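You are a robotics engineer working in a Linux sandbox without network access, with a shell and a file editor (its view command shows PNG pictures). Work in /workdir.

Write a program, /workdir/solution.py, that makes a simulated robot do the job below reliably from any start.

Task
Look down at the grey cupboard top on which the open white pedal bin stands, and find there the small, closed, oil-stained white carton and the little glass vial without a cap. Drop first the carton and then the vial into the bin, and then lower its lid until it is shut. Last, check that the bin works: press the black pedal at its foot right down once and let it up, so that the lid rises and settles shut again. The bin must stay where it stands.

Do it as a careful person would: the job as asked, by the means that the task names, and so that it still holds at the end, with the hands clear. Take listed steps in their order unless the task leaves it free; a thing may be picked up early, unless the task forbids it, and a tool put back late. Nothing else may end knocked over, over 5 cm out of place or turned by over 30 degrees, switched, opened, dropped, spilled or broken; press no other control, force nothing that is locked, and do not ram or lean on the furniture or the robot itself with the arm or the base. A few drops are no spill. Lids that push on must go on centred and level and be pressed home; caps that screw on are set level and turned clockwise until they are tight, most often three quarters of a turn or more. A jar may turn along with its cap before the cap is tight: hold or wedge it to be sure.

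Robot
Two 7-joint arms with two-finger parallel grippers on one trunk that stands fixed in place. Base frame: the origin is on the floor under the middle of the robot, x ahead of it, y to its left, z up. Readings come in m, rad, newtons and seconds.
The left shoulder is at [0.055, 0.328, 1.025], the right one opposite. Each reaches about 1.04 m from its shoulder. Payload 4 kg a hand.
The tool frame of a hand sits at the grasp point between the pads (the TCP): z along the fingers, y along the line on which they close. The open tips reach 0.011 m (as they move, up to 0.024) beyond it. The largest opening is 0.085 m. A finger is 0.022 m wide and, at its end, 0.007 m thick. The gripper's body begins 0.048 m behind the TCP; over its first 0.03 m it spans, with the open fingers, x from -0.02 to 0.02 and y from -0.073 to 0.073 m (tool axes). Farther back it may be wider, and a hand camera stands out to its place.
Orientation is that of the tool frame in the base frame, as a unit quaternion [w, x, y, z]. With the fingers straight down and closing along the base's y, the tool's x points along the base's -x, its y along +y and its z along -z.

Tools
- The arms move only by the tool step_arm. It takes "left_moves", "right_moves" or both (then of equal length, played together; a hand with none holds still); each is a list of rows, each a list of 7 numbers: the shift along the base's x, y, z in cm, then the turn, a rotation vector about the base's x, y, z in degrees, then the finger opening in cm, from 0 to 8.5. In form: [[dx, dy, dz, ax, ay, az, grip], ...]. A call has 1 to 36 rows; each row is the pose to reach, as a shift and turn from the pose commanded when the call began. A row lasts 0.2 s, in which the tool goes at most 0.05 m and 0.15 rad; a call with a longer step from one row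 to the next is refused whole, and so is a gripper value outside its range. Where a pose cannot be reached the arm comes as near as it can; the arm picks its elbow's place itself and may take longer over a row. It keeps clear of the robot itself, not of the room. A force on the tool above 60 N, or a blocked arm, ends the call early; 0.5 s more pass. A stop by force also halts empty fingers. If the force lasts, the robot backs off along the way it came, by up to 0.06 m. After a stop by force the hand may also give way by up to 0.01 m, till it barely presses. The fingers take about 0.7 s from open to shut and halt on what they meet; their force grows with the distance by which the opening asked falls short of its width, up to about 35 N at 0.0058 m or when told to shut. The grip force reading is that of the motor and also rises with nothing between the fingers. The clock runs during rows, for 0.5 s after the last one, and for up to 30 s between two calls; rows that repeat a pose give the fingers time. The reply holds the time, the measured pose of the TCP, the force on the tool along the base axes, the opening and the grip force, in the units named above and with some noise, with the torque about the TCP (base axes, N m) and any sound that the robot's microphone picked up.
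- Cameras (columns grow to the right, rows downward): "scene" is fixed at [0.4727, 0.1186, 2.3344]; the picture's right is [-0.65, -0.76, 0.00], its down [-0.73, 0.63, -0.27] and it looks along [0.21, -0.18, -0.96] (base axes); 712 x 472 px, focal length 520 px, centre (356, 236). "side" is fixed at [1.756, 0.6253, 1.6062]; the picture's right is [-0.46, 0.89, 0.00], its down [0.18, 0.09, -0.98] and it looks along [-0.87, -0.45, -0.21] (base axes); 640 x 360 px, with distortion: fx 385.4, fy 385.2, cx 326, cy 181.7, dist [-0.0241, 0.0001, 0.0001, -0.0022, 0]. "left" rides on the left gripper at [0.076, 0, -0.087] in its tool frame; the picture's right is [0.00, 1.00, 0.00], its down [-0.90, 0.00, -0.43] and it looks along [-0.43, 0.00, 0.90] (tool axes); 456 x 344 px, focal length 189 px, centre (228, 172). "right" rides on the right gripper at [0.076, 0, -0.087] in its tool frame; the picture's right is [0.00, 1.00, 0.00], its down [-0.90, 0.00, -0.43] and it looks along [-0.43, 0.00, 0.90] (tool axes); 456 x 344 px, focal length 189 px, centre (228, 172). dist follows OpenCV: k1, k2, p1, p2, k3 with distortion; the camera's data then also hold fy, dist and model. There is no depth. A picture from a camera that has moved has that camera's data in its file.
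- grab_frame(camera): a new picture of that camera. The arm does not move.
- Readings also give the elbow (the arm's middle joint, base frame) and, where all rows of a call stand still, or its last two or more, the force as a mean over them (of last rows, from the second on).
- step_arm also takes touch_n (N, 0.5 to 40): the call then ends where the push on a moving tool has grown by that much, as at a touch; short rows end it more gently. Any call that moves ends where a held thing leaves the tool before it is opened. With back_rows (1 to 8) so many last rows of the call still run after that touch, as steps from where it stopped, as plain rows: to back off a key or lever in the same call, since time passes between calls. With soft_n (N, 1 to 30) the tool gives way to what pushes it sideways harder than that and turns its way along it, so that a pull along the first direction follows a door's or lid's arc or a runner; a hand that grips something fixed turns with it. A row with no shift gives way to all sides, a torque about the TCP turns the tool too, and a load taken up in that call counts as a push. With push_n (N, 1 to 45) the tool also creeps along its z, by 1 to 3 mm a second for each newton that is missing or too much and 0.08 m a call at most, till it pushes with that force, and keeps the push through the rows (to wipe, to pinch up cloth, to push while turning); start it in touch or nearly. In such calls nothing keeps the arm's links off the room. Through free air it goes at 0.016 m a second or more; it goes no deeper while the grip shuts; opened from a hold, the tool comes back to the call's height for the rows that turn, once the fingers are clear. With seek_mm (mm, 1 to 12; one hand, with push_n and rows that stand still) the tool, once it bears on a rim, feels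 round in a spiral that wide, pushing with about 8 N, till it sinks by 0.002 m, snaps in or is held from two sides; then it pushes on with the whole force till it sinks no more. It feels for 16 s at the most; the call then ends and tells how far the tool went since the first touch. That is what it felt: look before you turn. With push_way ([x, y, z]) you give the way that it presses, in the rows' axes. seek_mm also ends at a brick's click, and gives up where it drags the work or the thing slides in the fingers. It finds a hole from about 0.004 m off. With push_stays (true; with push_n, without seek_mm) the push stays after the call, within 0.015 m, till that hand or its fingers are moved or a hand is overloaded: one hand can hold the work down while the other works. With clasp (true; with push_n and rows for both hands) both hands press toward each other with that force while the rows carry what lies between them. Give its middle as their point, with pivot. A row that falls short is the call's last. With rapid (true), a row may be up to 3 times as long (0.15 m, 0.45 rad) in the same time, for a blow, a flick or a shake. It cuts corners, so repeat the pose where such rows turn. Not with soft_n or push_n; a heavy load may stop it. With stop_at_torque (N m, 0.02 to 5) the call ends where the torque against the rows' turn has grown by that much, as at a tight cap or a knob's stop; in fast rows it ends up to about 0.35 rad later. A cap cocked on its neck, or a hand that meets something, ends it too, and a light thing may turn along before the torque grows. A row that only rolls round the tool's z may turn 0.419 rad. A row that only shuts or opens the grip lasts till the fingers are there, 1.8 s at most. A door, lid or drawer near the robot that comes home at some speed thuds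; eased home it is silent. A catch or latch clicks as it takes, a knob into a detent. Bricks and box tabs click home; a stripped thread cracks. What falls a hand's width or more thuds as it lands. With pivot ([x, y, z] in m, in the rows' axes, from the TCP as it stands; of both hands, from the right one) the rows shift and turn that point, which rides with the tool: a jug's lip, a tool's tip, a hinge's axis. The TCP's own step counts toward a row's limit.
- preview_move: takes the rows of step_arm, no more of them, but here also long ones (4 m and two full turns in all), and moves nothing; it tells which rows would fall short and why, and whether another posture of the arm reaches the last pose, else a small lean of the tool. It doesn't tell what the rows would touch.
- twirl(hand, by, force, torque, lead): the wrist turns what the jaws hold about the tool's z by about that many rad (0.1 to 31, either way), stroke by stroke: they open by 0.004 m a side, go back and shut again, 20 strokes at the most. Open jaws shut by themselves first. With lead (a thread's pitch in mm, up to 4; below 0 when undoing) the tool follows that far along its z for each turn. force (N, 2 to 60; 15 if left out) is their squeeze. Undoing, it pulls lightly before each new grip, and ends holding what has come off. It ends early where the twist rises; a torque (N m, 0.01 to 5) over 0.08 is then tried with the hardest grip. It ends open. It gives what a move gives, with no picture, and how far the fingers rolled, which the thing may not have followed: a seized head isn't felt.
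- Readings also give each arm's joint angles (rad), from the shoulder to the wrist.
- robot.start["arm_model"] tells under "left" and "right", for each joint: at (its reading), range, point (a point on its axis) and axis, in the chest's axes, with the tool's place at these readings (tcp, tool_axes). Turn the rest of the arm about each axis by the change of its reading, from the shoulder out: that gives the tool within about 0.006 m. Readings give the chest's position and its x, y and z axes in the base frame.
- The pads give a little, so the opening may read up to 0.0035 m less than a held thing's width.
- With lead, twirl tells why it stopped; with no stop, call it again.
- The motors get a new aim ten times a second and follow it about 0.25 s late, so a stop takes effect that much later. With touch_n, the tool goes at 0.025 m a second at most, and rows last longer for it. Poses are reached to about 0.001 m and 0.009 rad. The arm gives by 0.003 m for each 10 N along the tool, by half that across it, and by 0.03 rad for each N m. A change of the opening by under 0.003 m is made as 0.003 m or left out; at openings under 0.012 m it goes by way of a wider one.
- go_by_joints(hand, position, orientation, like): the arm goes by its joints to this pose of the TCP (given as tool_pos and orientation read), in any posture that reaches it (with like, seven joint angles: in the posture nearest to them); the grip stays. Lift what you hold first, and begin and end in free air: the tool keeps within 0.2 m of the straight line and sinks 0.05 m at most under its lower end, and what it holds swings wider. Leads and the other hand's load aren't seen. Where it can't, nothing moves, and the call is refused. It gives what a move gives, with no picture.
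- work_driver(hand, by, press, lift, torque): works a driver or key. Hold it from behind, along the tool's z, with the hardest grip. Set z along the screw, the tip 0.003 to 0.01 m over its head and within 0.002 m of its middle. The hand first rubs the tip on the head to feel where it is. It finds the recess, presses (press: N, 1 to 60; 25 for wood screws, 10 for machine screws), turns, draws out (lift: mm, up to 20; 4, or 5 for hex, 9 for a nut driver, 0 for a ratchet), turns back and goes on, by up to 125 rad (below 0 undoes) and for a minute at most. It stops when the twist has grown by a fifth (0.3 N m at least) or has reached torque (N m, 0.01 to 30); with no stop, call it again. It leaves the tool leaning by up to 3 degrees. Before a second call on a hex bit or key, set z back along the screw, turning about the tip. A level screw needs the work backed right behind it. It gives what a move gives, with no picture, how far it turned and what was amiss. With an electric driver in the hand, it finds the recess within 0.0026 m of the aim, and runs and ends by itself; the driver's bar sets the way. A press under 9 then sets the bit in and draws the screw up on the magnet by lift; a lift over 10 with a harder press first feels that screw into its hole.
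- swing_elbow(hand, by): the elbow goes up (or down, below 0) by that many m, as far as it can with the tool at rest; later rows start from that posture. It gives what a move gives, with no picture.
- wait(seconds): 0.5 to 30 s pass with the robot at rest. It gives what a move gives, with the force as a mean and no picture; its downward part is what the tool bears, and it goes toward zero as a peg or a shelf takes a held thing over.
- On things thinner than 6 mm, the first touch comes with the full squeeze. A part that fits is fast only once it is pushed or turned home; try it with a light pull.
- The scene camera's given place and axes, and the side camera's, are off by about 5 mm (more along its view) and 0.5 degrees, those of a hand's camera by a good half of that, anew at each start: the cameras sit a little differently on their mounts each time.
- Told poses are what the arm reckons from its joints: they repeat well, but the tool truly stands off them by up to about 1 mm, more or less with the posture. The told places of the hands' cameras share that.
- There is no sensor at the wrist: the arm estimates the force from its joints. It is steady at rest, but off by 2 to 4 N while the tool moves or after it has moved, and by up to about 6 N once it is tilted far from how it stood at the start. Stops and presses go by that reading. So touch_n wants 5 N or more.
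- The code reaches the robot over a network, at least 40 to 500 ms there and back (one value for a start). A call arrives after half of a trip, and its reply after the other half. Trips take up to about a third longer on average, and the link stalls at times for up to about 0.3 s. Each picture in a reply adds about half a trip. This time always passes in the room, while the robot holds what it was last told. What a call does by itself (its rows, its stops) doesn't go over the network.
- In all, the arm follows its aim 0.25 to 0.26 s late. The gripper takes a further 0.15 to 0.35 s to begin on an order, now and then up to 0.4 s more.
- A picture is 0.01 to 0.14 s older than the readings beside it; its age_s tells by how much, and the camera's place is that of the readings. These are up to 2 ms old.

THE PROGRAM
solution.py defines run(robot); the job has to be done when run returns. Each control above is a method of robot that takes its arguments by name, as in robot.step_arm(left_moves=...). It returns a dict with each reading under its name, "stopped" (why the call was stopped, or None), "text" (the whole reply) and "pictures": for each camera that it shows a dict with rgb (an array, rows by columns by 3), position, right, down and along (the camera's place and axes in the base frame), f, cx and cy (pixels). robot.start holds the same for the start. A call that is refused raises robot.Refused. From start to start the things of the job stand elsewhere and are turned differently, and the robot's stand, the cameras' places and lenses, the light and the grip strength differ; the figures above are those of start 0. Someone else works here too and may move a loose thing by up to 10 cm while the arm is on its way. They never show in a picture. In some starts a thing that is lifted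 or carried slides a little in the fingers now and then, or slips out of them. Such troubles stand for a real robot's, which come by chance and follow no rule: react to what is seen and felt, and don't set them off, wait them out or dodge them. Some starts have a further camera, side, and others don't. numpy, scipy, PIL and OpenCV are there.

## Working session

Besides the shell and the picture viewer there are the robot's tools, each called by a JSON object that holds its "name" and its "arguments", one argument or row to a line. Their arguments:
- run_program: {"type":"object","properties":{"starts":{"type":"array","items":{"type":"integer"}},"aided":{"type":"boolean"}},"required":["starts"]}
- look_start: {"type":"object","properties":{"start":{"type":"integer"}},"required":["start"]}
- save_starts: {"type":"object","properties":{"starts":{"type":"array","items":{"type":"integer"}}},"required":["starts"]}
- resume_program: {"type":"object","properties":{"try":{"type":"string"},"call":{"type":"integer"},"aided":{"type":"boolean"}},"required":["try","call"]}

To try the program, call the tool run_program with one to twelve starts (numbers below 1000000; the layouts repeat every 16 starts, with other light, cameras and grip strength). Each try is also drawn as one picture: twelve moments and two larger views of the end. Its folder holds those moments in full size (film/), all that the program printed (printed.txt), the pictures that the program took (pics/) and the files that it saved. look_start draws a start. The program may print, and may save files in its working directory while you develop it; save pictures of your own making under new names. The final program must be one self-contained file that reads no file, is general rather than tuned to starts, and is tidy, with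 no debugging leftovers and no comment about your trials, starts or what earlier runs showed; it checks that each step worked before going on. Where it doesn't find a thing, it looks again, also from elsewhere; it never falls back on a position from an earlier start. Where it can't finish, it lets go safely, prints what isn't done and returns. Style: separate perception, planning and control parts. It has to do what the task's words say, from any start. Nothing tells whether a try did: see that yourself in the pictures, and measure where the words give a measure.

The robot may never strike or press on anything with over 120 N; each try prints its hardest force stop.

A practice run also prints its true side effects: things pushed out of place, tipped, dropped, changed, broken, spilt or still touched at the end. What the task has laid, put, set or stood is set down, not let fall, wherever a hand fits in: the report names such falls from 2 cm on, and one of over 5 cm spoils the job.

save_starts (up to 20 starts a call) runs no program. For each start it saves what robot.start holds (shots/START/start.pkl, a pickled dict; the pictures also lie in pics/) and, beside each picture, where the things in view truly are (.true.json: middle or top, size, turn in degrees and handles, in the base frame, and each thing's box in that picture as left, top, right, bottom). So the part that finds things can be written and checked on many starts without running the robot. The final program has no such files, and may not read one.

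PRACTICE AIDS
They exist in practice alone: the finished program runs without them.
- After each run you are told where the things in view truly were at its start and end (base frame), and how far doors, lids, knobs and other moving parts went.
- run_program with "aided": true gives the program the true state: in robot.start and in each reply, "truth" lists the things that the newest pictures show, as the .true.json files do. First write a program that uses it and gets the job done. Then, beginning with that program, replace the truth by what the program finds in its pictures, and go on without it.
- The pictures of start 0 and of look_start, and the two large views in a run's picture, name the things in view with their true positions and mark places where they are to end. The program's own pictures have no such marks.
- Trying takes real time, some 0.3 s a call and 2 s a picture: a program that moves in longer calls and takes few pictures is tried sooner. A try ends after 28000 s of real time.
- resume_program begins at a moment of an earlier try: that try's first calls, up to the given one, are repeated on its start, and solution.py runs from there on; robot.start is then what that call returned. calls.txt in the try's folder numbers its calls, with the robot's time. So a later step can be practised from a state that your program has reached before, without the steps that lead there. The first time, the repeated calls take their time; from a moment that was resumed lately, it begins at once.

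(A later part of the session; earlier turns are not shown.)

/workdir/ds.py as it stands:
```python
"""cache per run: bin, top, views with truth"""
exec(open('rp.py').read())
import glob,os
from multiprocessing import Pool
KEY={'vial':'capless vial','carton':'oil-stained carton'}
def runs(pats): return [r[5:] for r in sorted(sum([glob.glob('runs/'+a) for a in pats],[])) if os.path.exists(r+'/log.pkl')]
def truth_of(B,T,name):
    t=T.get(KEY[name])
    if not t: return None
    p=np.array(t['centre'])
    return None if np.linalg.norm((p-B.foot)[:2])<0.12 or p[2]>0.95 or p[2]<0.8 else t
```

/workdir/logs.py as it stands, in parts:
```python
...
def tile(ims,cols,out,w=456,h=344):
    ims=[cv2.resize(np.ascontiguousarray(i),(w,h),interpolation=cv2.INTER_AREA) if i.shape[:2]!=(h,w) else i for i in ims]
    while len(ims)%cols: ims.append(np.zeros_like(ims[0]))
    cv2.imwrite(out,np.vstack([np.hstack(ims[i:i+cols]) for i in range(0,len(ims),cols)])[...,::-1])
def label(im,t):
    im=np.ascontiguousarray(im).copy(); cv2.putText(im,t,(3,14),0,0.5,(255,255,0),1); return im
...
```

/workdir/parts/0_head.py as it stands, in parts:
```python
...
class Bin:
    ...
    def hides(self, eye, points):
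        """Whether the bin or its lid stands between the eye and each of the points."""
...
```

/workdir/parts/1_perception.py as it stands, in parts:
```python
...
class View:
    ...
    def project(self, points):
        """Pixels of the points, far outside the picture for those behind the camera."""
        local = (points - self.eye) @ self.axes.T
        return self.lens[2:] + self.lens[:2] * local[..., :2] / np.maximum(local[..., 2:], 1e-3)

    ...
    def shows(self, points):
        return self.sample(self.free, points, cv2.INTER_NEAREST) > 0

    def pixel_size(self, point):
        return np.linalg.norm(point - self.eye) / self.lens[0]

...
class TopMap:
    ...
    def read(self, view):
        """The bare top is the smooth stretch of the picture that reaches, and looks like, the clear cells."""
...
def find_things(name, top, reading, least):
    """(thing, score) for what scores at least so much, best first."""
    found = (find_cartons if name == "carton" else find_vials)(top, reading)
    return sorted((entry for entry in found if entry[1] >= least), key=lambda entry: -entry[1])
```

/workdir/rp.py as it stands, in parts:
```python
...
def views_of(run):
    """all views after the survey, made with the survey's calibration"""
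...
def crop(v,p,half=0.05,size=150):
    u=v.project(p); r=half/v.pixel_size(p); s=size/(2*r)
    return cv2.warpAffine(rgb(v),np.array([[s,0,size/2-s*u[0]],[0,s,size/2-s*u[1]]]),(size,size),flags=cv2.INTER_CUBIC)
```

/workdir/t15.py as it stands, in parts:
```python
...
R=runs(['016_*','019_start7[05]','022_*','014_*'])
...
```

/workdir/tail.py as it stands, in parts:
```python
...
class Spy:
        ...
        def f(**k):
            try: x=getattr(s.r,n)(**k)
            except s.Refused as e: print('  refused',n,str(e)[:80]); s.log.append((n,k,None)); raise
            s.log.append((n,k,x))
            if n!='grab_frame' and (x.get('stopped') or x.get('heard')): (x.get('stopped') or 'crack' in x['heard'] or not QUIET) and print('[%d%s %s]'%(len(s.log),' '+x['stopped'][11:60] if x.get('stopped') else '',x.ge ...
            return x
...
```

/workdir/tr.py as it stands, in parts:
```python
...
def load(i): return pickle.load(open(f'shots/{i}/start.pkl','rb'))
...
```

{"name": "run_program", "arguments": {
  "starts": [96,99,100,103,104,105,106,109,110,111],
  "aided": true
}}

```text
start 96: the program ran to its end; ended at 593 s after 231 calls; force stops 0; side effects: capless vial on the floor; stained carton broken; picture: runs/023_start96/film.png
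truly, at the start (base frame, m): oil-stained carton middle [0.62, 0.297, 0.88], turned 140.0 degrees; bin top [0.692, -0.02, 0.884], turned -135.0 degrees; capless vial middle [0.65, -0.382, 0.877], turned 141.0 degrees; pedal bin lid middle [0.797, -0.125, 1.334], turned to 94.0 degrees (shut 0.0, open 94.0); pedal middle [0.586, 0.086, 0.899], turned to -0.0 degrees (shut 0.0, open 6.0); carton lid middle [0.62, 0.297, 0.902], turned to -0.0 degrees (shut 0.0, open 165.0)
truly, at the end (base frame, m): oil-stained carton middle [0.74, 0.005, 0.906], turned 165.0 degrees; bin top [0.692, -0.02, 0.884], turned -135.0 degrees; pedal bin lid middle [0.797, -0.125, 1.334], turned to 94.0 degrees (shut 0.0, open 94.0); pedal middle [0.586, 0.086, 0.899], turned to -0.0 degrees (shut 0.0, open 6.0); pedal bin middle [0.692, -0.02, 1.032], turned -135.0 degrees
truly, parts that move: pedal bin lid turns from 0 (shut) to 94 (open) degrees: 94 at the start, 94 to 94 on the way, 94 at the end; pedal turns from 0 (shut) to 6 (open) degrees: -0 at the start, -0 to -0 on the way, -0 at the end; carton lid turns from 0 (shut) to 165 (open) degrees: -0 at the start, -0 to 4.4 on the way, -0 at the end; sample box lid turns from 0 (shut) to 115 (open) degrees: -0 at the start, -0 to -0 on the way, -0 at the end; spray bottle trigger turns from 0 (shut) to 20 (open) degrees: -0 at the start, -0 to -0 on the way, -0 at the end
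bin 0.694 -0.020 0.860 135.0; #28 carton 0.622 0.297 50 0.81(6); T 0.620 0.297 0.880 y140 t0 r0.326; #31 c l 1.4; grip 0.86 0.85  23.0N; 
DROP up0.72 #54 carton 0.711 0.292 -3 0.71(3); T 0.709 0.292 0.879 y86 t90 r0.313; #57 c l 1.3; grip 0.70 0.68  37.6N; 
DROP r0.26 #80 carton 0.826 0.131 64 0.82(3); T 0.824 0.132 0.882 y154 t180 r0.200; #83 c l 5.4; [94 crack] grip 0.78 0.67  33.9N; OK; #111 vial 0.652 -0.381 0 0.73(6); T 0.650 -0.382 0.877 y141 t0 r0.364; #114 v r 1.9; grip 0.79 0.84  39.0N; 
DROP r0.17 #131 vial 0.767 -0.212 159 ALT 0.51(3); T 0.762 -0.212 0.867 y-110 t92 r0.203; #134 v r 9.6; grip 0.56 0.53  38.2N; 
DROP r0.20 #224 vial None 0.15(21); T None; unseen; TROUBLE the vial was not found;

start 99: the program ran to its end; ended at 550 s after 203 calls; force stops 0; side effects: none; picture: runs/023_start99/film.png
truly, at the start (base frame, m): oil-stained carton middle [0.609, 0.379, 0.88], turned 143.0 degrees; capless vial middle [0.664, -0.311, 0.877], turned -65.0 degrees; pedal bin lid middle [0.785, -0.181, 1.334], turned to 94.0 degrees (shut 0.0, open 94.0); pedal middle [0.574, 0.03, 0.899], turned to -0.0 degrees (shut 0.0, open 6.0); carton lid middle [0.609, 0.379, 0.902], turned to -0.0 degrees (shut 0.0, open 165.0); pedal bin middle [0.68, -0.076, 1.032], turned -135.0 degrees
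truly, at the end (base frame, m): oil-stained carton middle [0.769, 0.312, 0.912], turned 91.0 degrees; bin top [0.68, -0.076, 0.884], turned -135.0 degrees; capless vial middle [0.651, -0.07, 0.891], turned 107.0 degrees; pedal bin lid middle [0.785, -0.181, 1.334], turned to 94.0 degrees (shut 0.0, open 94.0); pedal middle [0.574, 0.03, 0.899], turned to -0.0 degrees (shut 0.0, open 6.0); pedal bin middle [0.68, -0.076, 1.032], turned -135.0 degrees
truly, parts that move: pedal bin lid turns from 0 (shut) to 94 (open) degrees: 94 at the start, 94 to 94 on the way, 94 at the end; pedal turns from 0 (shut) to 6 (open) degrees: -0 at the start, -0 to -0 on the way, -0 at the end; carton lid turns from 0 (shut) to 165 (open) degrees: -0 at the start, -0 to -0 on the way, -0 at the end; sample box lid turns from 0 (shut) to 115 (open) degrees: -0 at the start, -0 to -0 on the way, -0 at the end
bin 0.681 -0.076 0.859 134.7; #29 carton 0.609 0.378 53 0.80(6); T 0.609 0.379 0.880 y143 t0 r0.461; #32 c l 1.4; grip 0.86 0.83  12.8N; 
DROP up0.30 #53 carton 0.651 0.384 27 0.81(2); T 0.649 0.385 0.880 y117 t0 r0.463; #56 c l 1.4; grip 0.87 0.87  13.4N; 
DROP up0.91 #136 carton None 0.47(19); T 0.769 0.312 0.912 y91 t147 r0.398; unseen; TROUBLE the carton was not found; #148 vial 0.667 -0.311 0 0.77(6); T 0.664 -0.311 0.877 y-65 t0 r0.235; #151 v r 1.9; grip 0.81 0.75  21.5N; 
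DROP up0.11 #166 vial 0.658 -0.304 0 0.78(2); T 0.654 -0.305 0.877 y-70 t0 r0.230; #169 v r 1.9; grip 0.81 0.63  21.3N; 
DROP r0.14 #184 vial 0.624 -0.255 22 ALT 0.69(2); T 0.620 -0.257 0.867 y114 t92 r0.191; #187 v r 1.4; grip 0.73 0.69  21.8N; OK;

start 100: the program ran to its end; ended at 559 s after 202 calls; force stops 0; side effects: none; picture: runs/023_start100/film.png
truly, at the start (base frame, m): oil-stained carton middle [0.626, 0.443, 0.88], turned 84.0 degrees; bin top [0.68, -0.014, 0.884], turned -135.0 degrees; capless vial middle [0.643, -0.25, 0.877], turned 169.0 degrees; pedal bin lid middle [0.785, -0.119, 1.334], turned to 94.0 degrees (shut 0.0, open 94.0); pedal middle [0.574, 0.092, 0.899], turned to -0.0 degrees (shut 0.0, open 6.0); carton lid middle [0.626, 0.443, 0.902], turned to -0.0 degrees (shut 0.0, open 165.0)
truly, at the end (base frame, m): oil-stained carton middle [0.71, -0.029, 0.906], turned 63.0 degrees; bin top [0.68, -0.014, 0.884], turned -135.0 degrees; capless vial middle [0.883, -0.242, 0.933], turned -94.0 degrees; pedal bin lid middle [0.785, -0.119, 1.334], turned to 94.0 degrees (shut 0.0, open 94.0); pedal middle [0.574, 0.092, 0.899], turned to -0.0 degrees (shut 0.0, open 6.0); pedal bin middle [0.68, -0.014, 1.032], turned -135.0 degrees; spray bottle trigger middle [0.42, -0.828, 1.045], turned to -0.0 degrees (shut 0.0, open 20.0)
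truly, parts that move: pedal bin lid turns from 0 (shut) to 94 (open) degrees: 94 at the start, 94 to 94 on the way, 94 at the end; pedal turns from 0 (shut) to 6 (open) degrees: -0 at the start, -0 to -0 on the way, -0 at the end; carton lid turns from 0 (shut) to 165 (open) degrees: -0 at the start, -0 to 0.1 on the way, -0 at the end; spray bottle trigger turns from 0 (shut) to 20 (open) degrees: -0 at the start, -0 to -0 on the way, -0 at the end; sample box lid turns from 0 (shut) to 115 (open) degrees: -0 at the start, -0 to -0 on the way, -0 at the end
bin 0.681 -0.015 0.859 133.8; #27 carton 0.628 0.444 -6 0.84(6); T 0.626 0.443 0.880 y84 t0 r0.462; #30 c l 1.4; grip 0.81 0.84  16.7N; 
DROP r0.39 #53 carton 0.738 0.247 114 0.65(3); T 0.738 0.249 0.879 y-154 t90 r0.270; #56 c l 3.8; grip 0.65 0.70  30.8N; 
DROP r0.22 #79 carton 0.779 0.151 145 0.89(3); T 0.778 0.152 0.882 y55 t180 r0.193; #82 c l 4.4; grip 0.84 0.87  15.3N; OK; #110 vial 0.643 -0.249 0 0.69(6); T 0.643 -0.250 0.877 y169 t0 r0.238; #113 v r 1.7; grip 0.75 0.73  32.7N; 
DROP r0.20 #195 vial None 0.20(18); T 0.883 -0.242 0.933 y-94 t92 r0.304; unseen; TROUBLE the vial was not found;

start 103: the program ran to its end; ended at 419 s after 168 calls; force stops 0; side effects: none; picture: runs/023_start103/film.png
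truly, at the start (base frame, m): oil-stained carton middle [0.628, 0.34, 0.88], turned -120.0 degrees; bin top [0.654, 0.08, 0.884], turned -135.0 degrees; capless vial middle [0.636, -0.135, 0.877], turned 71.0 degrees; pedal bin lid middle [0.759, -0.025, 1.334], turned to 94.0 degrees (shut 0.0, open 94.0); pedal middle [0.548, 0.186, 0.899], turned to -0.0 degrees (shut 0.0, open 6.0); carton lid middle [0.628, 0.34, 0.902], turned to -0.0 degrees (shut 0.0, open 165.0); pedal bin middle [0.654, 0.08, 1.032], turned -135.0 degrees
truly, at the end (base frame, m): oil-stained carton middle [0.672, 0.07, 0.906], turned 62.0 degrees; bin top [0.654, 0.08, 0.884], turned -135.0 degrees; capless vial middle [0.729, 0.131, 0.891], turned -64.0 degrees; pedal bin lid middle [0.759, -0.025, 1.334], turned to 94.0 degrees (shut 0.0, open 94.0); pedal middle [0.548, 0.186, 0.899], turned to -0.0 degrees (shut 0.0, open 6.0); pedal bin middle [0.654, 0.08, 1.032], turned -135.0 degrees; spray bottle trigger middle [0.52, -0.828, 1.045], turned to -0.0 degrees (shut 0.0, open 20.0)
truly, parts that move: pedal bin lid turns from 0 (shut) to 94 (open) degrees: 94 at the start, 94 to 94 on the way, 94 at the end; pedal turns from 0 (shut) to 6 (open) degrees: -0 at the start, -0 to -0 on the way, -0 at the end; carton lid turns from 0 (shut) to 165 (open) degrees: -0 at the start, -0 to -0 on the way, -0 at the end; spray bottle trigger turns from 0 (shut) to 20 (open) degrees: -0 at the start, -0 to -0 on the way, -0 at the end; sample box lid turns from 0 (shut) to 115 (open) degrees: -0 at the start, -0 to -0 on the way, -0 at the end; right supply cupboard door turns from 0 (shut) to 105 (open) degrees: 0 at the start, 0 to 0 on the way, 0 at the end
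bin 0.655 0.079 0.859 134.6; #28 carton 0.629 0.342 150 0.79(6); T 0.628 0.340 0.880 y-120 t0 r0.262; #31 c l 0.7; grip 0.80 0.81  15.2N; 
DROP r0.21 #52 carton 0.703 0.348 -3 0.61(2); T 0.703 0.347 0.879 y-65 t90 r0.272; #55 c l 1.2; grip 0.59 0.57  29.3N; 
DROP up0.83 #76 carton 0.719 0.318 155 0.77(2); T 0.717 0.316 0.882 y65 t180 r0.245; #79 c l 1.5; grip 0.81 0.51  15.8N; OK; #107 vial 0.639 -0.134 0 0.64(6); T 0.636 -0.135 0.877 y71 t0 r0.215; #110 v r 2.2; grip 0.77 0.72  30.0N; 
DROP r0.15 #125 vial 0.678 -0.134 318 ALT 0.82(2); T 0.674 -0.134 0.867 y43 t92 r0.214; #128 v r 4.1; grip 0.78 0.80  29.9N; 
DROP r0.19 #145 vial 0.580 -0.087 190 ALT 0.77(3); T 0.576 -0.088 0.867 y-85 t92 r0.185; #148 v r 1.5; grip 0.81 0.80  29.9N; OK;

start 104: the program ran to its end; ended at 469 s after 181 calls; force stops 0; side effects: none; picture: runs/023_start104/film.png
truly, at the start (base frame, m): oil-stained carton middle [0.613, 0.313, 0.88], turned 113.0 degrees; capless vial middle [0.632, -0.391, 0.877], turned -175.0 degrees; pedal bin lid middle [0.784, -0.175, 1.334], turned to 94.0 degrees (shut 0.0, open 94.0); pedal middle [0.573, 0.036, 0.899], turned to -0.0 degrees (shut 0.0, open 6.0); carton lid middle [0.613, 0.313, 0.902], turned to -0.0 degrees (shut 0.0, open 165.0); pedal bin middle [0.679, -0.07, 1.032], turned -135.0 degrees
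truly, at the end (base frame, m): oil-stained carton middle [0.686, -0.083, 0.906], turned 60.0 degrees; bin top [0.679, -0.07, 0.884], turned -135.0 degrees; capless vial middle [0.76, -0.022, 0.901], turned 72.0 degrees; pedal bin lid middle [0.784, -0.175, 1.334], turned to 94.0 degrees (shut 0.0, open 94.0); pedal middle [0.573, 0.036, 0.899], turned to -0.0 degrees (shut 0.0, open 6.0); pedal bin middle [0.679, -0.07, 1.032], turned -135.0 degrees
truly, parts that move: pedal bin lid turns from 0 (shut) to 94 (open) degrees: 94 at the start, 94 to 94 on the way, 94 at the end; pedal turns from 0 (shut) to 6 (open) degrees: -0 at the start, -0 to -0 on the way, -0 at the end; carton lid turns from 0 (shut) to 165 (open) degrees: -0 at the start, -0 to -0 on the way, -0 at the end; rear dust flap turns from 0 (shut) to 150 (open) degrees: -0 at the start, -0 to 0.2 on the way, 0.2 at the end; sample box lid turns from 0 (shut) to 115 (open) degrees: -0 at the start, -0 to -0 on the way, -0 at the end; right supply cupboard door turns from 0 (shut) to 105 (open) degrees: 0 at the start, 0 to 0 on the way, 0 at the end
bin 0.680 -0.070 0.860 134.2; #29 carton 0.613 0.313 23 0.75(6); T 0.613 0.313 0.880 y113 t0 r0.388; #32 c l 1.4; grip 0.80 0.79  14.5N; 
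DROP up0.91 #55 carton 0.750 0.205 16 0.55(3); T 0.752 0.206 0.906 y-74 t28 r0.285; #58 c l 1.4; NOGRIP 0.44 0.13  0.1N; #65 carton 0.749 0.204 15 0.54(2); T 0.752 0.206 0.906 y-74 t28 r0.285; #68 c l 1.4; grip 0.41 -  23.2N; 
DROP up0.21 #91 carton 0.763 0.124 2 0.88(3); T 0.762 0.122 0.882 y92 t180 r0.208; #94 c l 2.9; grip 0.86 0.54  13.6N; OK; #122 vial 0.633 -0.391 0 0.73(6); T 0.632 -0.391 0.877 y-175 t0 r0.325; #125 v r 1.3; grip 0.78 0.75  26.0N; 
DROP r0.29 #142 vial 0.694 -0.299 324 ALT 0.76(3); T 0.694 -0.298 0.867 y-121 t92 r0.229; #145 v r 4.3; grip 0.74 0.69  26.1N; 
DROP up0.44 #162 vial 0.589 -0.279 156 ALT 0.68(3); T 0.588 -0.278 0.867 y64 t92 r0.228; #165 v r 1.4; grip 0.68 0.65  25.5N; OK;

start 105: the program ran to its end; ended at 550 s after 203 calls; force stops 0; side effects: capless vial on the floor; picture: runs/023_start105/film.png
truly, at the start (base frame, m): oil-stained carton middle [0.579, 0.329, 0.88], turned -20.0 degrees; bin top [0.663, -0.02, 0.884], turned -135.0 degrees; capless vial middle [0.62, -0.394, 0.877], turned 41.0 degrees; pedal bin lid middle [0.768, -0.125, 1.334], turned to 94.0 degrees (shut 0.0, open 94.0); pedal middle [0.557, 0.086, 0.899], turned to -0.0 degrees (shut 0.0, open 6.0); carton lid middle [0.579, 0.329, 0.902], turned to -0.0 degrees (shut 0.0, open 165.0)
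truly, at the end (base frame, m): oil-stained carton middle [0.698, -0.06, 0.903], turned 48.0 degrees; bin top [0.663, -0.02, 0.884], turned -135.0 degrees; pedal bin lid middle [0.768, -0.125, 1.334], turned to 94.0 degrees (shut 0.0, open 94.0); pedal middle [0.557, 0.086, 0.899], turned to -0.0 degrees (shut 0.0, open 6.0); pedal bin middle [0.663, -0.02, 1.032], turned -135.0 degrees
truly, parts that move: pedal bin lid turns from 0 (shut) to 94 (open) degrees: 94 at the start, 94 to 94 on the way, 94 at the end; pedal turns from 0 (shut) to 6 (open) degrees: -0 at the start, -0 to -0 on the way, -0 at the end; carton lid turns from 0 (shut) to 165 (open) degrees: -0 at the start, -0 to 1 on the way, 0.1 at the end; sample box lid turns from 0 (shut) to 115 (open) degrees: -0 at the start, -0 to -0 on the way, -0 at the end; spray bottle trigger turns from 0 (shut) to 20 (open) degrees: -0 at the start, -0 to -0 on the way, -0 at the end
bin 0.663 -0.020 0.859 134.2; #28 carton 0.579 0.330 71 0.64(6); T 0.579 0.329 0.880 y-20 t0 r0.359; #31 c l 1.5; grip 0.75 0.81  14.6N; 
DROP r0.31 #54 carton 0.709 0.331 16 0.60(3); T 0.709 0.327 0.879 y55 t90 r0.350; #57 c l 1.3; grip 0.59 0.66  24.1N; 
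DROP up0.26 #78 carton 0.714 0.332 13 0.56(2); T 0.714 0.328 0.879 y176 t90 r0.352; #81 c l 1.3; grip 0.53 0.61  24.5N; OK; #109 vial 0.622 -0.395 0 0.70(6); T 0.620 -0.394 0.877 y41 t0 r0.376; #112 v r 1.8; grip 0.79 0.85  24.5N; 
DROP r0.29 #197 vial None 0.13(17); T None; unseen; TROUBLE the vial was not found;

start 106: the program ran to its end; ended at 543 s after 209 calls; force stops 0; side effects: none; picture: runs/023_start106/film.png
truly, at the start (base frame, m): oil-stained carton middle [0.656, 0.25, 0.88], turned -153.0 degrees; bin top [0.68, -0.012, 0.884], turned -135.0 degrees; capless vial middle [0.601, -0.289, 0.877], turned -92.0 degrees; pedal bin lid middle [0.785, -0.117, 1.334], turned to 94.0 degrees (shut 0.0, open 94.0); pedal middle [0.574, 0.094, 0.899], turned to -0.0 degrees (shut 0.0, open 6.0); carton lid middle [0.656, 0.25, 0.902], turned to -0.0 degrees (shut 0.0, open 165.0)
truly, at the end (base frame, m): oil-stained carton middle [0.758, 0.136, 0.879], turned -92.0 degrees; bin top [0.68, -0.007, 0.884], turned -136.0 degrees; capless vial middle [0.6, -0.112, 0.867], turned -128.0 degrees; pedal bin lid middle [0.782, -0.114, 1.334], turned to 94.0 degrees (shut 0.0, open 94.0); pedal middle [0.576, 0.101, 0.899], turned to -0.0 degrees (shut 0.0, open 6.0); pedal bin middle [0.68, -0.007, 1.032], turned -136.0 degrees; box of nitrile gloves middle [0.84, -0.242, 0.893], turned -90.0 degrees; roll of bin bags middle [0.869, 0.058, 0.886], turned -86.0 degrees
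truly, parts that move: pedal bin lid turns from 0 (shut) to 94 (open) degrees: 94 at the start, 94 to 94 on the way, 94 at the end; pedal turns from 0 (shut) to 6 (open) degrees: -0 at the start, -0 to -0 on the way, -0 at the end; carton lid turns from 0 (shut) to 165 (open) degrees: -0 at the start, -0 to 1.7 on the way, 0 at the end; spray bottle trigger turns from 0 (shut) to 20 (open) degrees: -0 at the start, -0 to -0 on the way, -0 at the end; sample box lid turns from 0 (shut) to 115 (open) degrees: -0 at the start, -0 to -0 on the way, -0 at the end
bin 0.681 -0.012 0.862 134.7; #28 carton 0.655 0.251 117 0.82(6); T 0.656 0.250 0.880 y-153 t0 r0.263; #31 c l 1.5; grip 0.83 0.82  19.6N; 
DROP up0.53 #52 carton 0.686 0.242 113 0.81(2); T 0.688 0.241 0.880 y-157 t0 r0.253; #55 c l 1.5; grip 0.86 0.86  19.1N; 
DROP up0.94 #78 carton 0.756 0.150 -2 0.67(3); T 0.758 0.150 0.879 y-89 t90 r0.179; #81 c l 5.0; [92 row 3 (left hand): the held thing left the tool;  ] grip 0.52 0.42  4.6N; [94 row 3 (left hand): the held thing left the tool;  ] LOST False; #101 carton 0.756 0.134 178 0.59(2); T 0.758 0.134 0.879 y-90 t90 r0.165; TROUBLE there is no free way to the carton; #107 vial 0.600 -0.288 0 0.78(6); T 0.601 -0.289 0.877 y-92 t0 r0.289; #114 v r 1.4; grip 0.73 0.36  36.7N; 
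DROP up0.16 #131 vial 0.677 -0.252 311 ALT 0.77(3); T 0.677 -0.251 0.867 y38 t92 r0.239; #134 v r 4.1; grip 0.77 0.78  36.4N; 
DROP r0.20 #162 vial 0.580 -0.111 177 ALT 0.71(5); T 0.579 -0.111 0.867 y-94 t92 r0.142; #165 v r 6.8; NOGRIP 0.67 0.67  0.1N; #177 vial 0.597 -0.120 164 ALT 0.66(2); T 0.595 -0.119 0.867 y-107 t92 r0.137; #180 v r 6.0; [186 row 2 (right hand): the held thing left the tool; ] NOGRIP 0.70 0.68  0.2N; #192 vial 0.611 -0.125 156 ALT 0.63(2); T 0.610 -0.124 0.867 y-117 t92 r0.133; #196 v r 5.8; [202 row 1 (right hand): the held thing left the tool; ] NOGRIP 0.65 0.66  0.1N; #209 vial 0.600 -0.112 144 ALT 0.68(2); T 0.600 -0.112 0.867 y-128 t92 r0.129; TROUBLE there is no free way to the vial;

start 109: the program ran to its end; ended at 676 s after 240 calls; force stops 0; side effects: none; picture: runs/023_start109/film.png
truly, at the start (base frame, m): oil-stained carton middle [0.661, 0.691, 0.88], turned -97.0 degrees; capless vial middle [0.674, -0.048, 0.877], turned -162.0 degrees; pedal bin lid middle [0.815, 0.175, 1.334], turned to 94.0 degrees (shut 0.0, open 94.0); pedal middle [0.604, 0.386, 0.899], turned to -0.0 degrees (shut 0.0, open 6.0); spray bottle trigger middle [0.52, -0.628, 1.045], turned to -0.0 degrees (shut 0.0, open 20.0); sponge middle [0.52, -0.518, 0.836]; spray bottle middle [0.52, -0.665, 0.955], turned -90.0 degrees
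truly, at the end (base frame, m): oil-stained carton middle [0.604, 0.408, 0.924], turned -66.0 degrees; bin top [0.71, 0.28, 0.884], turned -135.0 degrees; pedal bin lid middle [0.815, 0.175, 1.334], turned to 94.0 degrees (shut 0.0, open 94.0); pedal middle [0.604, 0.386, 0.899], turned to -0.0 degrees (shut 0.0, open 6.0); spray bottle trigger middle [0.52, -0.628, 1.045], turned to -0.0 degrees (shut 0.0, open 20.0); pedal bin middle [0.71, 0.28, 1.032], turned -135.0 degrees; carton lid middle [0.604, 0.408, 0.946], turned to -0.0 degrees (shut 0.0, open 165.0)
truly, parts that move: pedal bin lid turns from 0 (shut) to 94 (open) degrees: 94 at the start, 94 to 94 on the way, 94 at the end; pedal turns from 0 (shut) to 6 (open) degrees: -0 at the start, -0 to -0 on the way, -0 at the end; spray bottle trigger turns from 0 (shut) to 20 (open) degrees: -0 at the start, -0 to -0 on the way, -0 at the end; carton lid turns from 0 (shut) to 165 (open) degrees: -0 at the start, -0 to -0 on the way, -0 at the end; sample box lid turns from 0 (shut) to 115 (open) degrees: -0 at the start, -0 to -0 on the way, -0 at the end; front dust flap turns from 0 (shut) to 150 (open) degrees: 112 at the start, 112 to 112 on the way, 112 at the end
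bin 0.711 0.280 0.859 135.1; #27 carton 0.662 0.692 171 0.76(6); T 0.661 0.691 0.880 y-97 t0 r0.414; #31 c l 2.5; grip 0.80 0.82  12.3N; 
DROP r0.14 #111 carton None 0.16(13); T 0.604 0.408 0.924 y-66 t0 r0.166; unseen; TROUBLE the carton was not found; #121 vial 0.677 -0.046 0 0.65(6); T 0.674 -0.048 0.877 y-162 t0 r0.330; #128 v l 2.1; grip 0.80 0.83  22.7N; 
DROP up0.23 #145 vial 0.627 0.128 96 ALT 0.77(3); T 0.625 0.127 0.867 y-167 t92 r0.176; #149 v l 2.3; grip 0.63 0.64  22.4N; 
DROP up0.58 #237 vial None 0.20(19); T 0.793 0.044 0.867 y-166 t92 r0.250; unseen; TROUBLE the vial was not found;

start 110: the program ran to its end; ended at 675 s after 260 calls; force stops 0; side effects: capless vial on the floor; picture: runs/023_start110/film.png
truly, at the start (base frame, m): oil-stained carton middle [0.699, 0.396, 0.88], turned -136.0 degrees; capless vial middle [0.688, -0.423, 0.877], turned 0.0 degrees; pedal bin lid middle [0.825, -0.175, 1.334], turned to 94.0 degrees (shut 0.0, open 94.0); pedal middle [0.614, 0.036, 0.899], turned to -0.0 degrees (shut 0.0, open 6.0); carton lid middle [0.699, 0.396, 0.902], turned to -0.0 degrees (shut 0.0, open 165.0)
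truly, at the end (base frame, m): oil-stained carton middle [0.748, -0.112, 0.903], turned 47.0 degrees; bin top [0.72, -0.07, 0.884], turned -135.0 degrees; pedal bin lid middle [0.825, -0.175, 1.334], turned to 94.0 degrees (shut 0.0, open 94.0); pedal middle [0.614, 0.036, 0.899], turned to -0.0 degrees (shut 0.0, open 6.0); pedal bin middle [0.72, -0.07, 1.032], turned -135.0 degrees
truly, parts that move: pedal bin lid turns from 0 (shut) to 94 (open) degrees: 94 at the start, 94 to 94 on the way, 94 at the end; pedal turns from 0 (shut) to 6 (open) degrees: -0 at the start, -0 to -0 on the way, -0 at the end; carton lid turns from 0 (shut) to 165 (open) degrees: -0 at the start, -0 to 1.3 on the way, 0.1 at the end; sample box lid turns from 0 (shut) to 115 (open) degrees: -0 at the start, -0 to -0 on the way, -0 at the end
bin 0.722 -0.071 0.858 134.7; #29 carton 0.702 0.397 135 0.68(6); T 0.699 0.396 0.880 y-136 t0 r0.468; #32 c l 1.7; grip 0.75 0.77  19.1N; 
DROP up0.21 #54 carton 0.715 0.356 129 0.73(2); T 0.713 0.356 0.879 y-141 t90 r0.427; #57 c l 1.6; grip 0.71 0.56  35.8N; 
DROP up0.17 #79 carton 0.721 0.356 127 0.69(2); T 0.720 0.355 0.879 y-162 t90 r0.426; #82 c l 1.7; grip 0.71 0.61  36.0N; [97 row 6 (left hand): the held thing left the tool;  thud] LOST False; #108 carton 0.773 0.116 147 0.67(3); T 0.769 0.113 0.879 y57 t90 r0.190; #111 c l 2.0; grip 0.69 0.69  35.5N; OK; #140 vial 0.688 -0.424 0 0.74(6); T 0.688 -0.423 0.877 y0 t0 r0.354; #143 v r 2.1; grip 0.80 0.84  36.6N; 
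DROP r0.34 #160 vial 0.582 -0.383 0 0.83(3); T 0.581 -0.382 0.877 y-157 t180 r0.342; #163 v r 1.4; grip 0.85 0.82  36.8N; 
DROP up1.00 #257 vial None 0.14(18); T None; unseen; TROUBLE the vial was not found;

start 111: the program ran to its end; ended at 514 s after 193 calls; force stops 0; side effects: none; picture: runs/023_start111/film.png
truly, at the start (base frame, m): oil-stained carton middle [0.551, 0.416, 0.88], turned 128.0 degrees; bin top [0.63, 0.136, 0.884], turned -135.0 degrees; capless vial middle [0.585, -0.144, 0.877], turned 76.0 degrees; pedal bin lid middle [0.735, 0.031, 1.334], turned to 94.0 degrees (shut 0.0, open 94.0); pedal middle [0.524, 0.242, 0.899], turned to -0.0 degrees (shut 0.0, open 6.0); carton lid middle [0.551, 0.416, 0.902], turned to -0.0 degrees (shut 0.0, open 165.0); spray bottle trigger middle [0.37, -0.678, 1.045], turned to -0.0 degrees (shut 0.0, open 20.0); sample box lid middle [0.608, -0.45, 0.868], turned to -0.0 degrees (shut 0.0, open 115.0); sponge middle [0.37, -0.568, 0.836]; pedal bin middle [0.63, 0.136, 1.032], turned -135.0 degrees; lidded sample box middle [0.61, -0.45, 0.843], turned -94.0 degrees; flip-off cap middle [0.59, -0.595, 0.856], turned -90.0 degrees; spray bottle middle [0.37, -0.715, 0.955], turned -90.0 degrees; green-capped vial middle [0.59, -0.595, 0.837], turned -90.0 degrees
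truly, at the end (base frame, m): oil-stained carton middle [0.754, 0.243, 0.908], turned 76.0 degrees; bin top [0.63, 0.136, 0.884], turned -135.0 degrees; capless vial middle [0.635, 0.139, 0.891], turned 99.0 degrees; pedal bin lid middle [0.735, 0.031, 1.334], turned to 94.0 degrees (shut 0.0, open 94.0); pedal middle [0.524, 0.242, 0.899], turned to -0.0 degrees (shut 0.0, open 6.0); spray bottle trigger middle [0.37, -0.678, 1.045], turned to -0.0 degrees (shut 0.0, open 20.0); pedal bin middle [0.63, 0.136, 1.032], turned -135.0 degrees; spray bottle middle [0.37, -0.715, 0.955], turned -90.0 degrees
truly, parts that move: pedal bin lid turns from 0 (shut) to 94 (open) degrees: 94 at the start, 94 to 94 on the way, 94 at the end; pedal turns from 0 (shut) to 6 (open) degrees: -0 at the start, -0 to -0 on the way, -0 at the end; carton lid turns from 0 (shut) to 165 (open) degrees: -0 at the start, -0 to -0 on the way, -0 at the end; spray bottle trigger turns from 0 (shut) to 20 (open) degrees: -0 at the start, -0 to -0 on the way, -0 at the end; sample box lid turns from 0 (shut) to 115 (open) degrees: -0 at the start, -0 to -0 on the way, -0 at the end
bin 0.631 0.136 0.861 135.1; #30 carton 0.550 0.416 37 0.79(6); T 0.551 0.416 0.880 y128 t0 r0.291; #33 c l 0.8; grip 0.80 0.81  20.2N; 
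DROP r0.17 #118 carton None -(18); T 0.754 0.243 0.908 y76 t152 r0.163; unseen; TROUBLE the carton was not found; #125 vial 0.585 -0.142 0 0.75(6); T 0.585 -0.144 0.877 y76 t0 r0.284; #128 v l 1.4; grip 0.81 0.85  35.9N; 
DROP r0.18 #149 vial 0.645 -0.012 31 ALT 0.73(3); T 0.643 -0.014 0.867 y132 t92 r0.150; #153 v r 8.0; grip 0.70 0.71  36.0N; 
DROP r0.15 #170 vial 0.481 -0.010 156 ALT 0.76(3); T 0.481 -0.011 0.867 y68 t92 r0.210; #177 v l 0.6; grip 0.71 0.77  36.0N; OK;
```

```bash
cd /workdir && cat g2.py; cat > t24.py <<'EOF'
exec(open('ds.py').read())
sheet=[]
for r,name,lo,hi in (('023_start99','carton',70,140),('023_start109','carton',45,115),('023_start111','carton',45,120),('023_start100','vial',125,200),('023_start109','vial',160,240)):
    B,top,V,sv=views_of(r); row=[]
    for i,c,v,T,now in V:
        t=T.get(KEY[name])
        if not t or not lo<i<hi or c=='side': continue
        p=np.array(t['centre'])
        if v.shows(p[None,None])[0,0] and not B.hides(v.eye,p[None])[0]:
            F=find_things(name,top,top.read(v),0.05); g=[s for f,s in F if np.linalg.norm(v.project(f.middle)-v.project(p))*v.pixel_size(p)<0.03]
            row.append((np.linalg.norm(v.eye-p) if c!='scene' else 0,label(crop(v,p,0.13 if name=='carton' else 0.07,180),'%s#%d %.2f s%d'%(r[9:],i,np.linalg.norm(v.eye-p),100*max(g+[0])))))
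    row=[x[1] for x in sorted(row,key=lambda x:x[0])][:8]; sheet+=row+[np.zeros((180,180,3),np.uint8)]*(8-len(row))
tile(sheet,8,'v/b.png',180,180)
EOF
OMP_NUM_THREADS=1 python3 t24.py
```

```text
import pickle,glob,sys,numpy as np
for r in sorted(sum([glob.glob('runs/'+a) for a in sys.argv[1:]],[])):
    try: start,log=pickle.load(open(r+'/log.pkl','rb'))
    except Exception as e: continue
    out=[]
    for i,(n,k,x) in enumerate(log):
        if n=='step_arm' and x:
            h='left' if 'left_moves' in k else 'right'; g=k[h+'_moves'][-1][6]
            if 2<g<4.2: out.append('%.0f>%.1f/%.1fN%s%s'%(g*10,x[h+'_width']*1000,x[h+'_grasp_force'],'m' if len(k[h+'_moves'])>3 else '','!' if x['stopped'] else ''))
    print(r[5:],' '.join(out))
```

View /workdir/v/b.png

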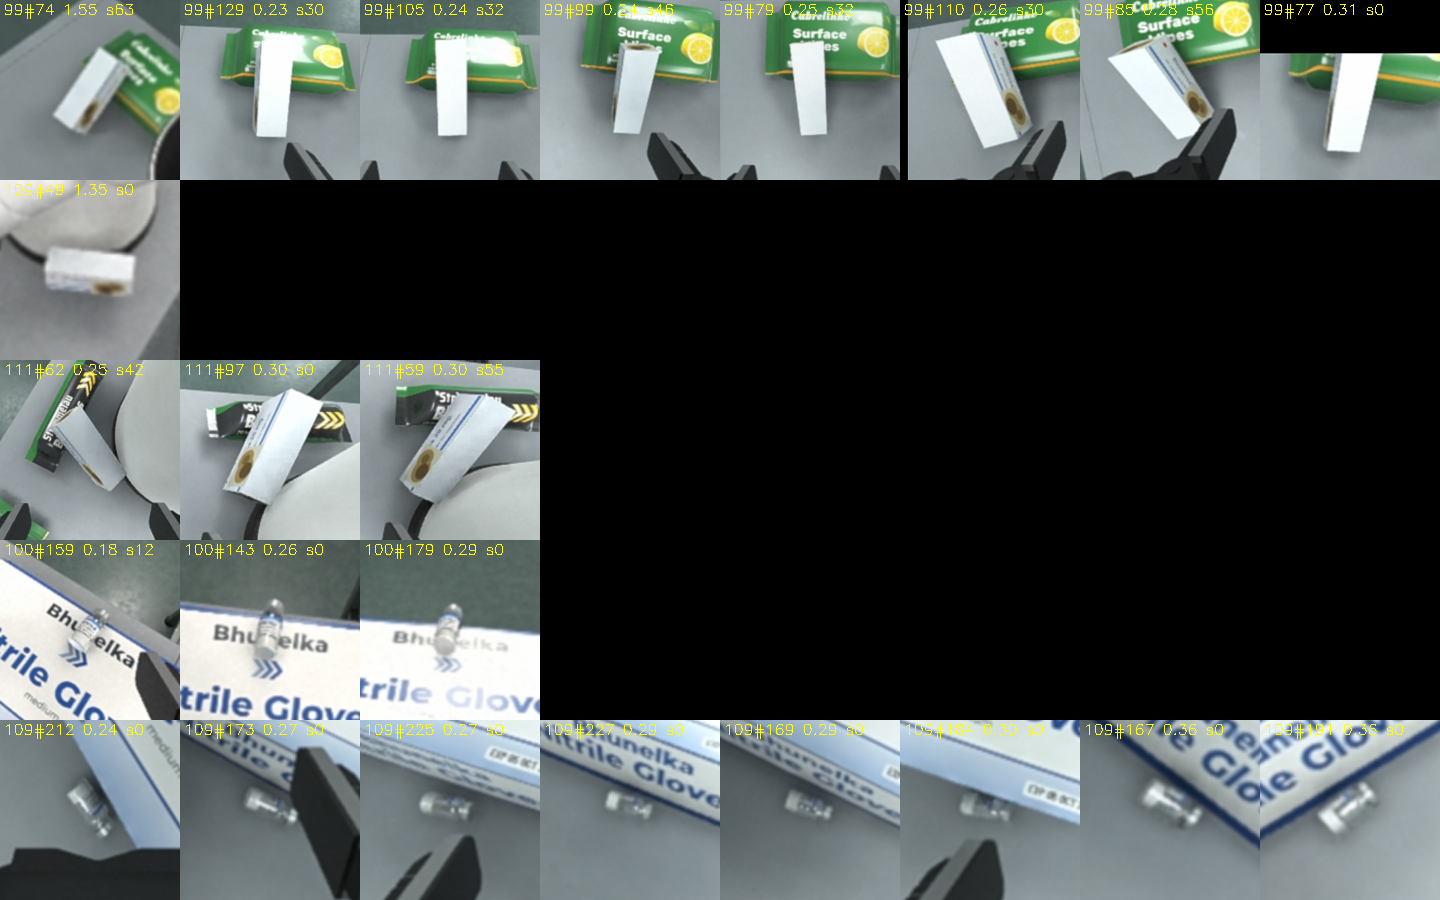

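```bash
cd /workdir && cat > g3.py <<'EOF'
import pickle,glob,sys,numpy as np
from scipy.spatial.transform import Rotation as Ro
for r in sorted(sum([glob.glob('runs/'+a) for a in sys.argv[1:]],[])):
    try: start,log=pickle.load(open(r+'/log.pkl','rb'))
    except Exception as e: continue
    out=[];T=None
    for i,(n,k,x) in enumerate(log):
        for t in (x or {}).get('truth',[]):
            if t['name']=='oil-stained carton' and not out: T=t
        if n=='step_arm' and x:
            h='left' if 'left_moves' in k else 'right'; g=k[h+'_moves'][-1][6]
            if 2<g<5.1 and len(k[h+'_moves'])==3:
                out.append('%.0f/%.0f%s'%(x[h+'_width']*1000,x[h+'_grasp_force'],'!' if x['stopped'] or x.get('heard') else ''))
                w,*v=x[h+'_orientation']; R=Ro.from_quat([*v,w]).as_matrix()
            elif out:
                print(r[7:].replace('start',''),i,'t%d'%(T or {}).get('tilt',0),'lean%d tilt%d'%(np.degrees(np.arcsin(abs(R[2,1])))+.5,np.degrees(np.arccos(-R[2,2]))+.5),' '.join(out),'> %.0f/%.0f'%(x[h+'_width']*1000,x[h+'_grasp_force'])); out=[]
EOF
python3 g3.py '022_*' '023_*' | grep -v "t0 lean0"; python3 g3.py '023_*' | grep "t0 lean0" | head -4
```

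```text
2_80 164 t180 lean20 tilt51 50/0 47/1 44/1 41/2 40/6 37/9 37/18 > 36/18
2_80 166 t163 lean17 tilt52 36/18 > 75/0
2_80 217 t180 lean20 tilt51 50/0 47/0 44/1 42/2 38/2 37/8 36/18 > 36/18
2_80 221 t162 lean0 tilt65 36/18 > 74/0
2_85 71 t180 lean0 tilt24 50/0 47/0 44/0 41/0 38/0 37/9 36/16 > 36/15
2_86 76 t180 lean0 tilt24 50/0 47/0 44/0 41/0 38/0 37/5 37/11 > 37/11
2_86 102 t90 lean0 tilt12 50/0 47/0 44/0 43/5! 43/11 43/20 43/20 > 43/19
2_86 151 t90 lean0 tilt12 50/0 47/0 44/0 43/3 43/11 43/19 43/20 > 43/19
2_86 155 t90 lean0 tilt50 43/19 > 74/0
2_87 147 t90 lean0 tilt12 50/0 47/0 44/0 43/7 43/14 43/24 43/24 > 43/24
2_91 45 t0 lean32 tilt39 50/0 47/0 46/7 46/18 45/31 45/31 45/30 > 42/32
2_92 134 t29 lean0 tilt65 37/22 > 74/0
3_100 68 t90 lean20 tilt31 50/0 50/8 50/18 50/31 50/30 50/31 50/31 > 49/27
3_100 94 t180 lean0 tilt36 50/0 47/0 44/0 41/0 38/0 37/5 36/15 > 36/16
3_100 98 t153 lean0 tilt65 36/16 > 74/0
3_103 67 t90 lean0 tilt12 50/0 47/0 44/0 43/4 43/16 43/29 43/29 > 43/15
3_103 91 t180 lean0 tilt24 50/0 47/0 44/0 41/0 38/0 37/4 37/16 > 37/15
3_103 95 t153 lean0 tilt50 37/15 > 74/0
3_104 80 t28 lean0 tilt24 50/0 47/0 44/0 42/0 42/10 42/23 42/23 > 42/23
3_104 82 t33 lean2 tilt29 42/23 > 74/0
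3_104 106 t180 lean10 tilt26 50/0 47/0 44/0 41/0 38/1 37/6 37/14 > 37/14
3_104 110 t154 lean0 tilt50 37/14 > 74/0
3_105 69 t90 lean0 tilt12 50/0 47/0 44/0 43/3 43/13 43/24 43/24 > 43/25
3_105 93 t90 lean0 tilt12 50/0 47/0 44/0 43/5 43/13 43/25 43/24 > 43/24
3_105 97 t90 lean0 tilt50 43/24 > 75/0
3_106 93 t90 lean32 tilt34 50/0 47/0 44/0 41/1 38/1 36/2! 33/5 > 31/0
3_110 46 t14 lean1 tilt23 37/19 > 74/0
3_110 69 t90 lean0 tilt12 50/0 47/0 44/0 43/5 43/20 43/36 43/36 > 43/36
3_110 71 t91 lean1 tilt21 43/36 > 74/0
3_110 94 t90 lean0 tilt12 50/0 47/0 44/0 43/4 43/19 43/36 43/36 > 43/36
3_110 123 t90 lean0 tilt36 50/0 47/0 44/0 43/4 43/20 43/36 43/36 > 43/36
3_110 127 t90 lean0 tilt65 43/36 > 74/0
3_96 69 t90 lean0 tilt12 50/0 47/0 44/0! 43/5 43/21 43/38 43/38 > 43/37
3_96 95 t180 lean32 tilt34 50/0 46/25 47/10 46/22 43/23 42/34! 42/34 > 39/33
3_96 99 t101 lean0 tilt65 39/33 > 74/0
3_100 42 t0 lean0 tilt12 50/0 47/0 44/0 41/0 38/0 37/4 37/17 > 37/17
3_103 43 t0 lean0 tilt12 50/0 47/0 44/0 41/0 38/0 37/5 37/15 > 37/15
3_104 44 t0 lean0 tilt12 50/0 47/0 44/0 41/0 38/0 37/6 37/14 > 37/14
3_105 43 t0 lean0 tilt0 50/0 47/0 44/0 41/0 38/0 37/6 37/15 > 37/13
```

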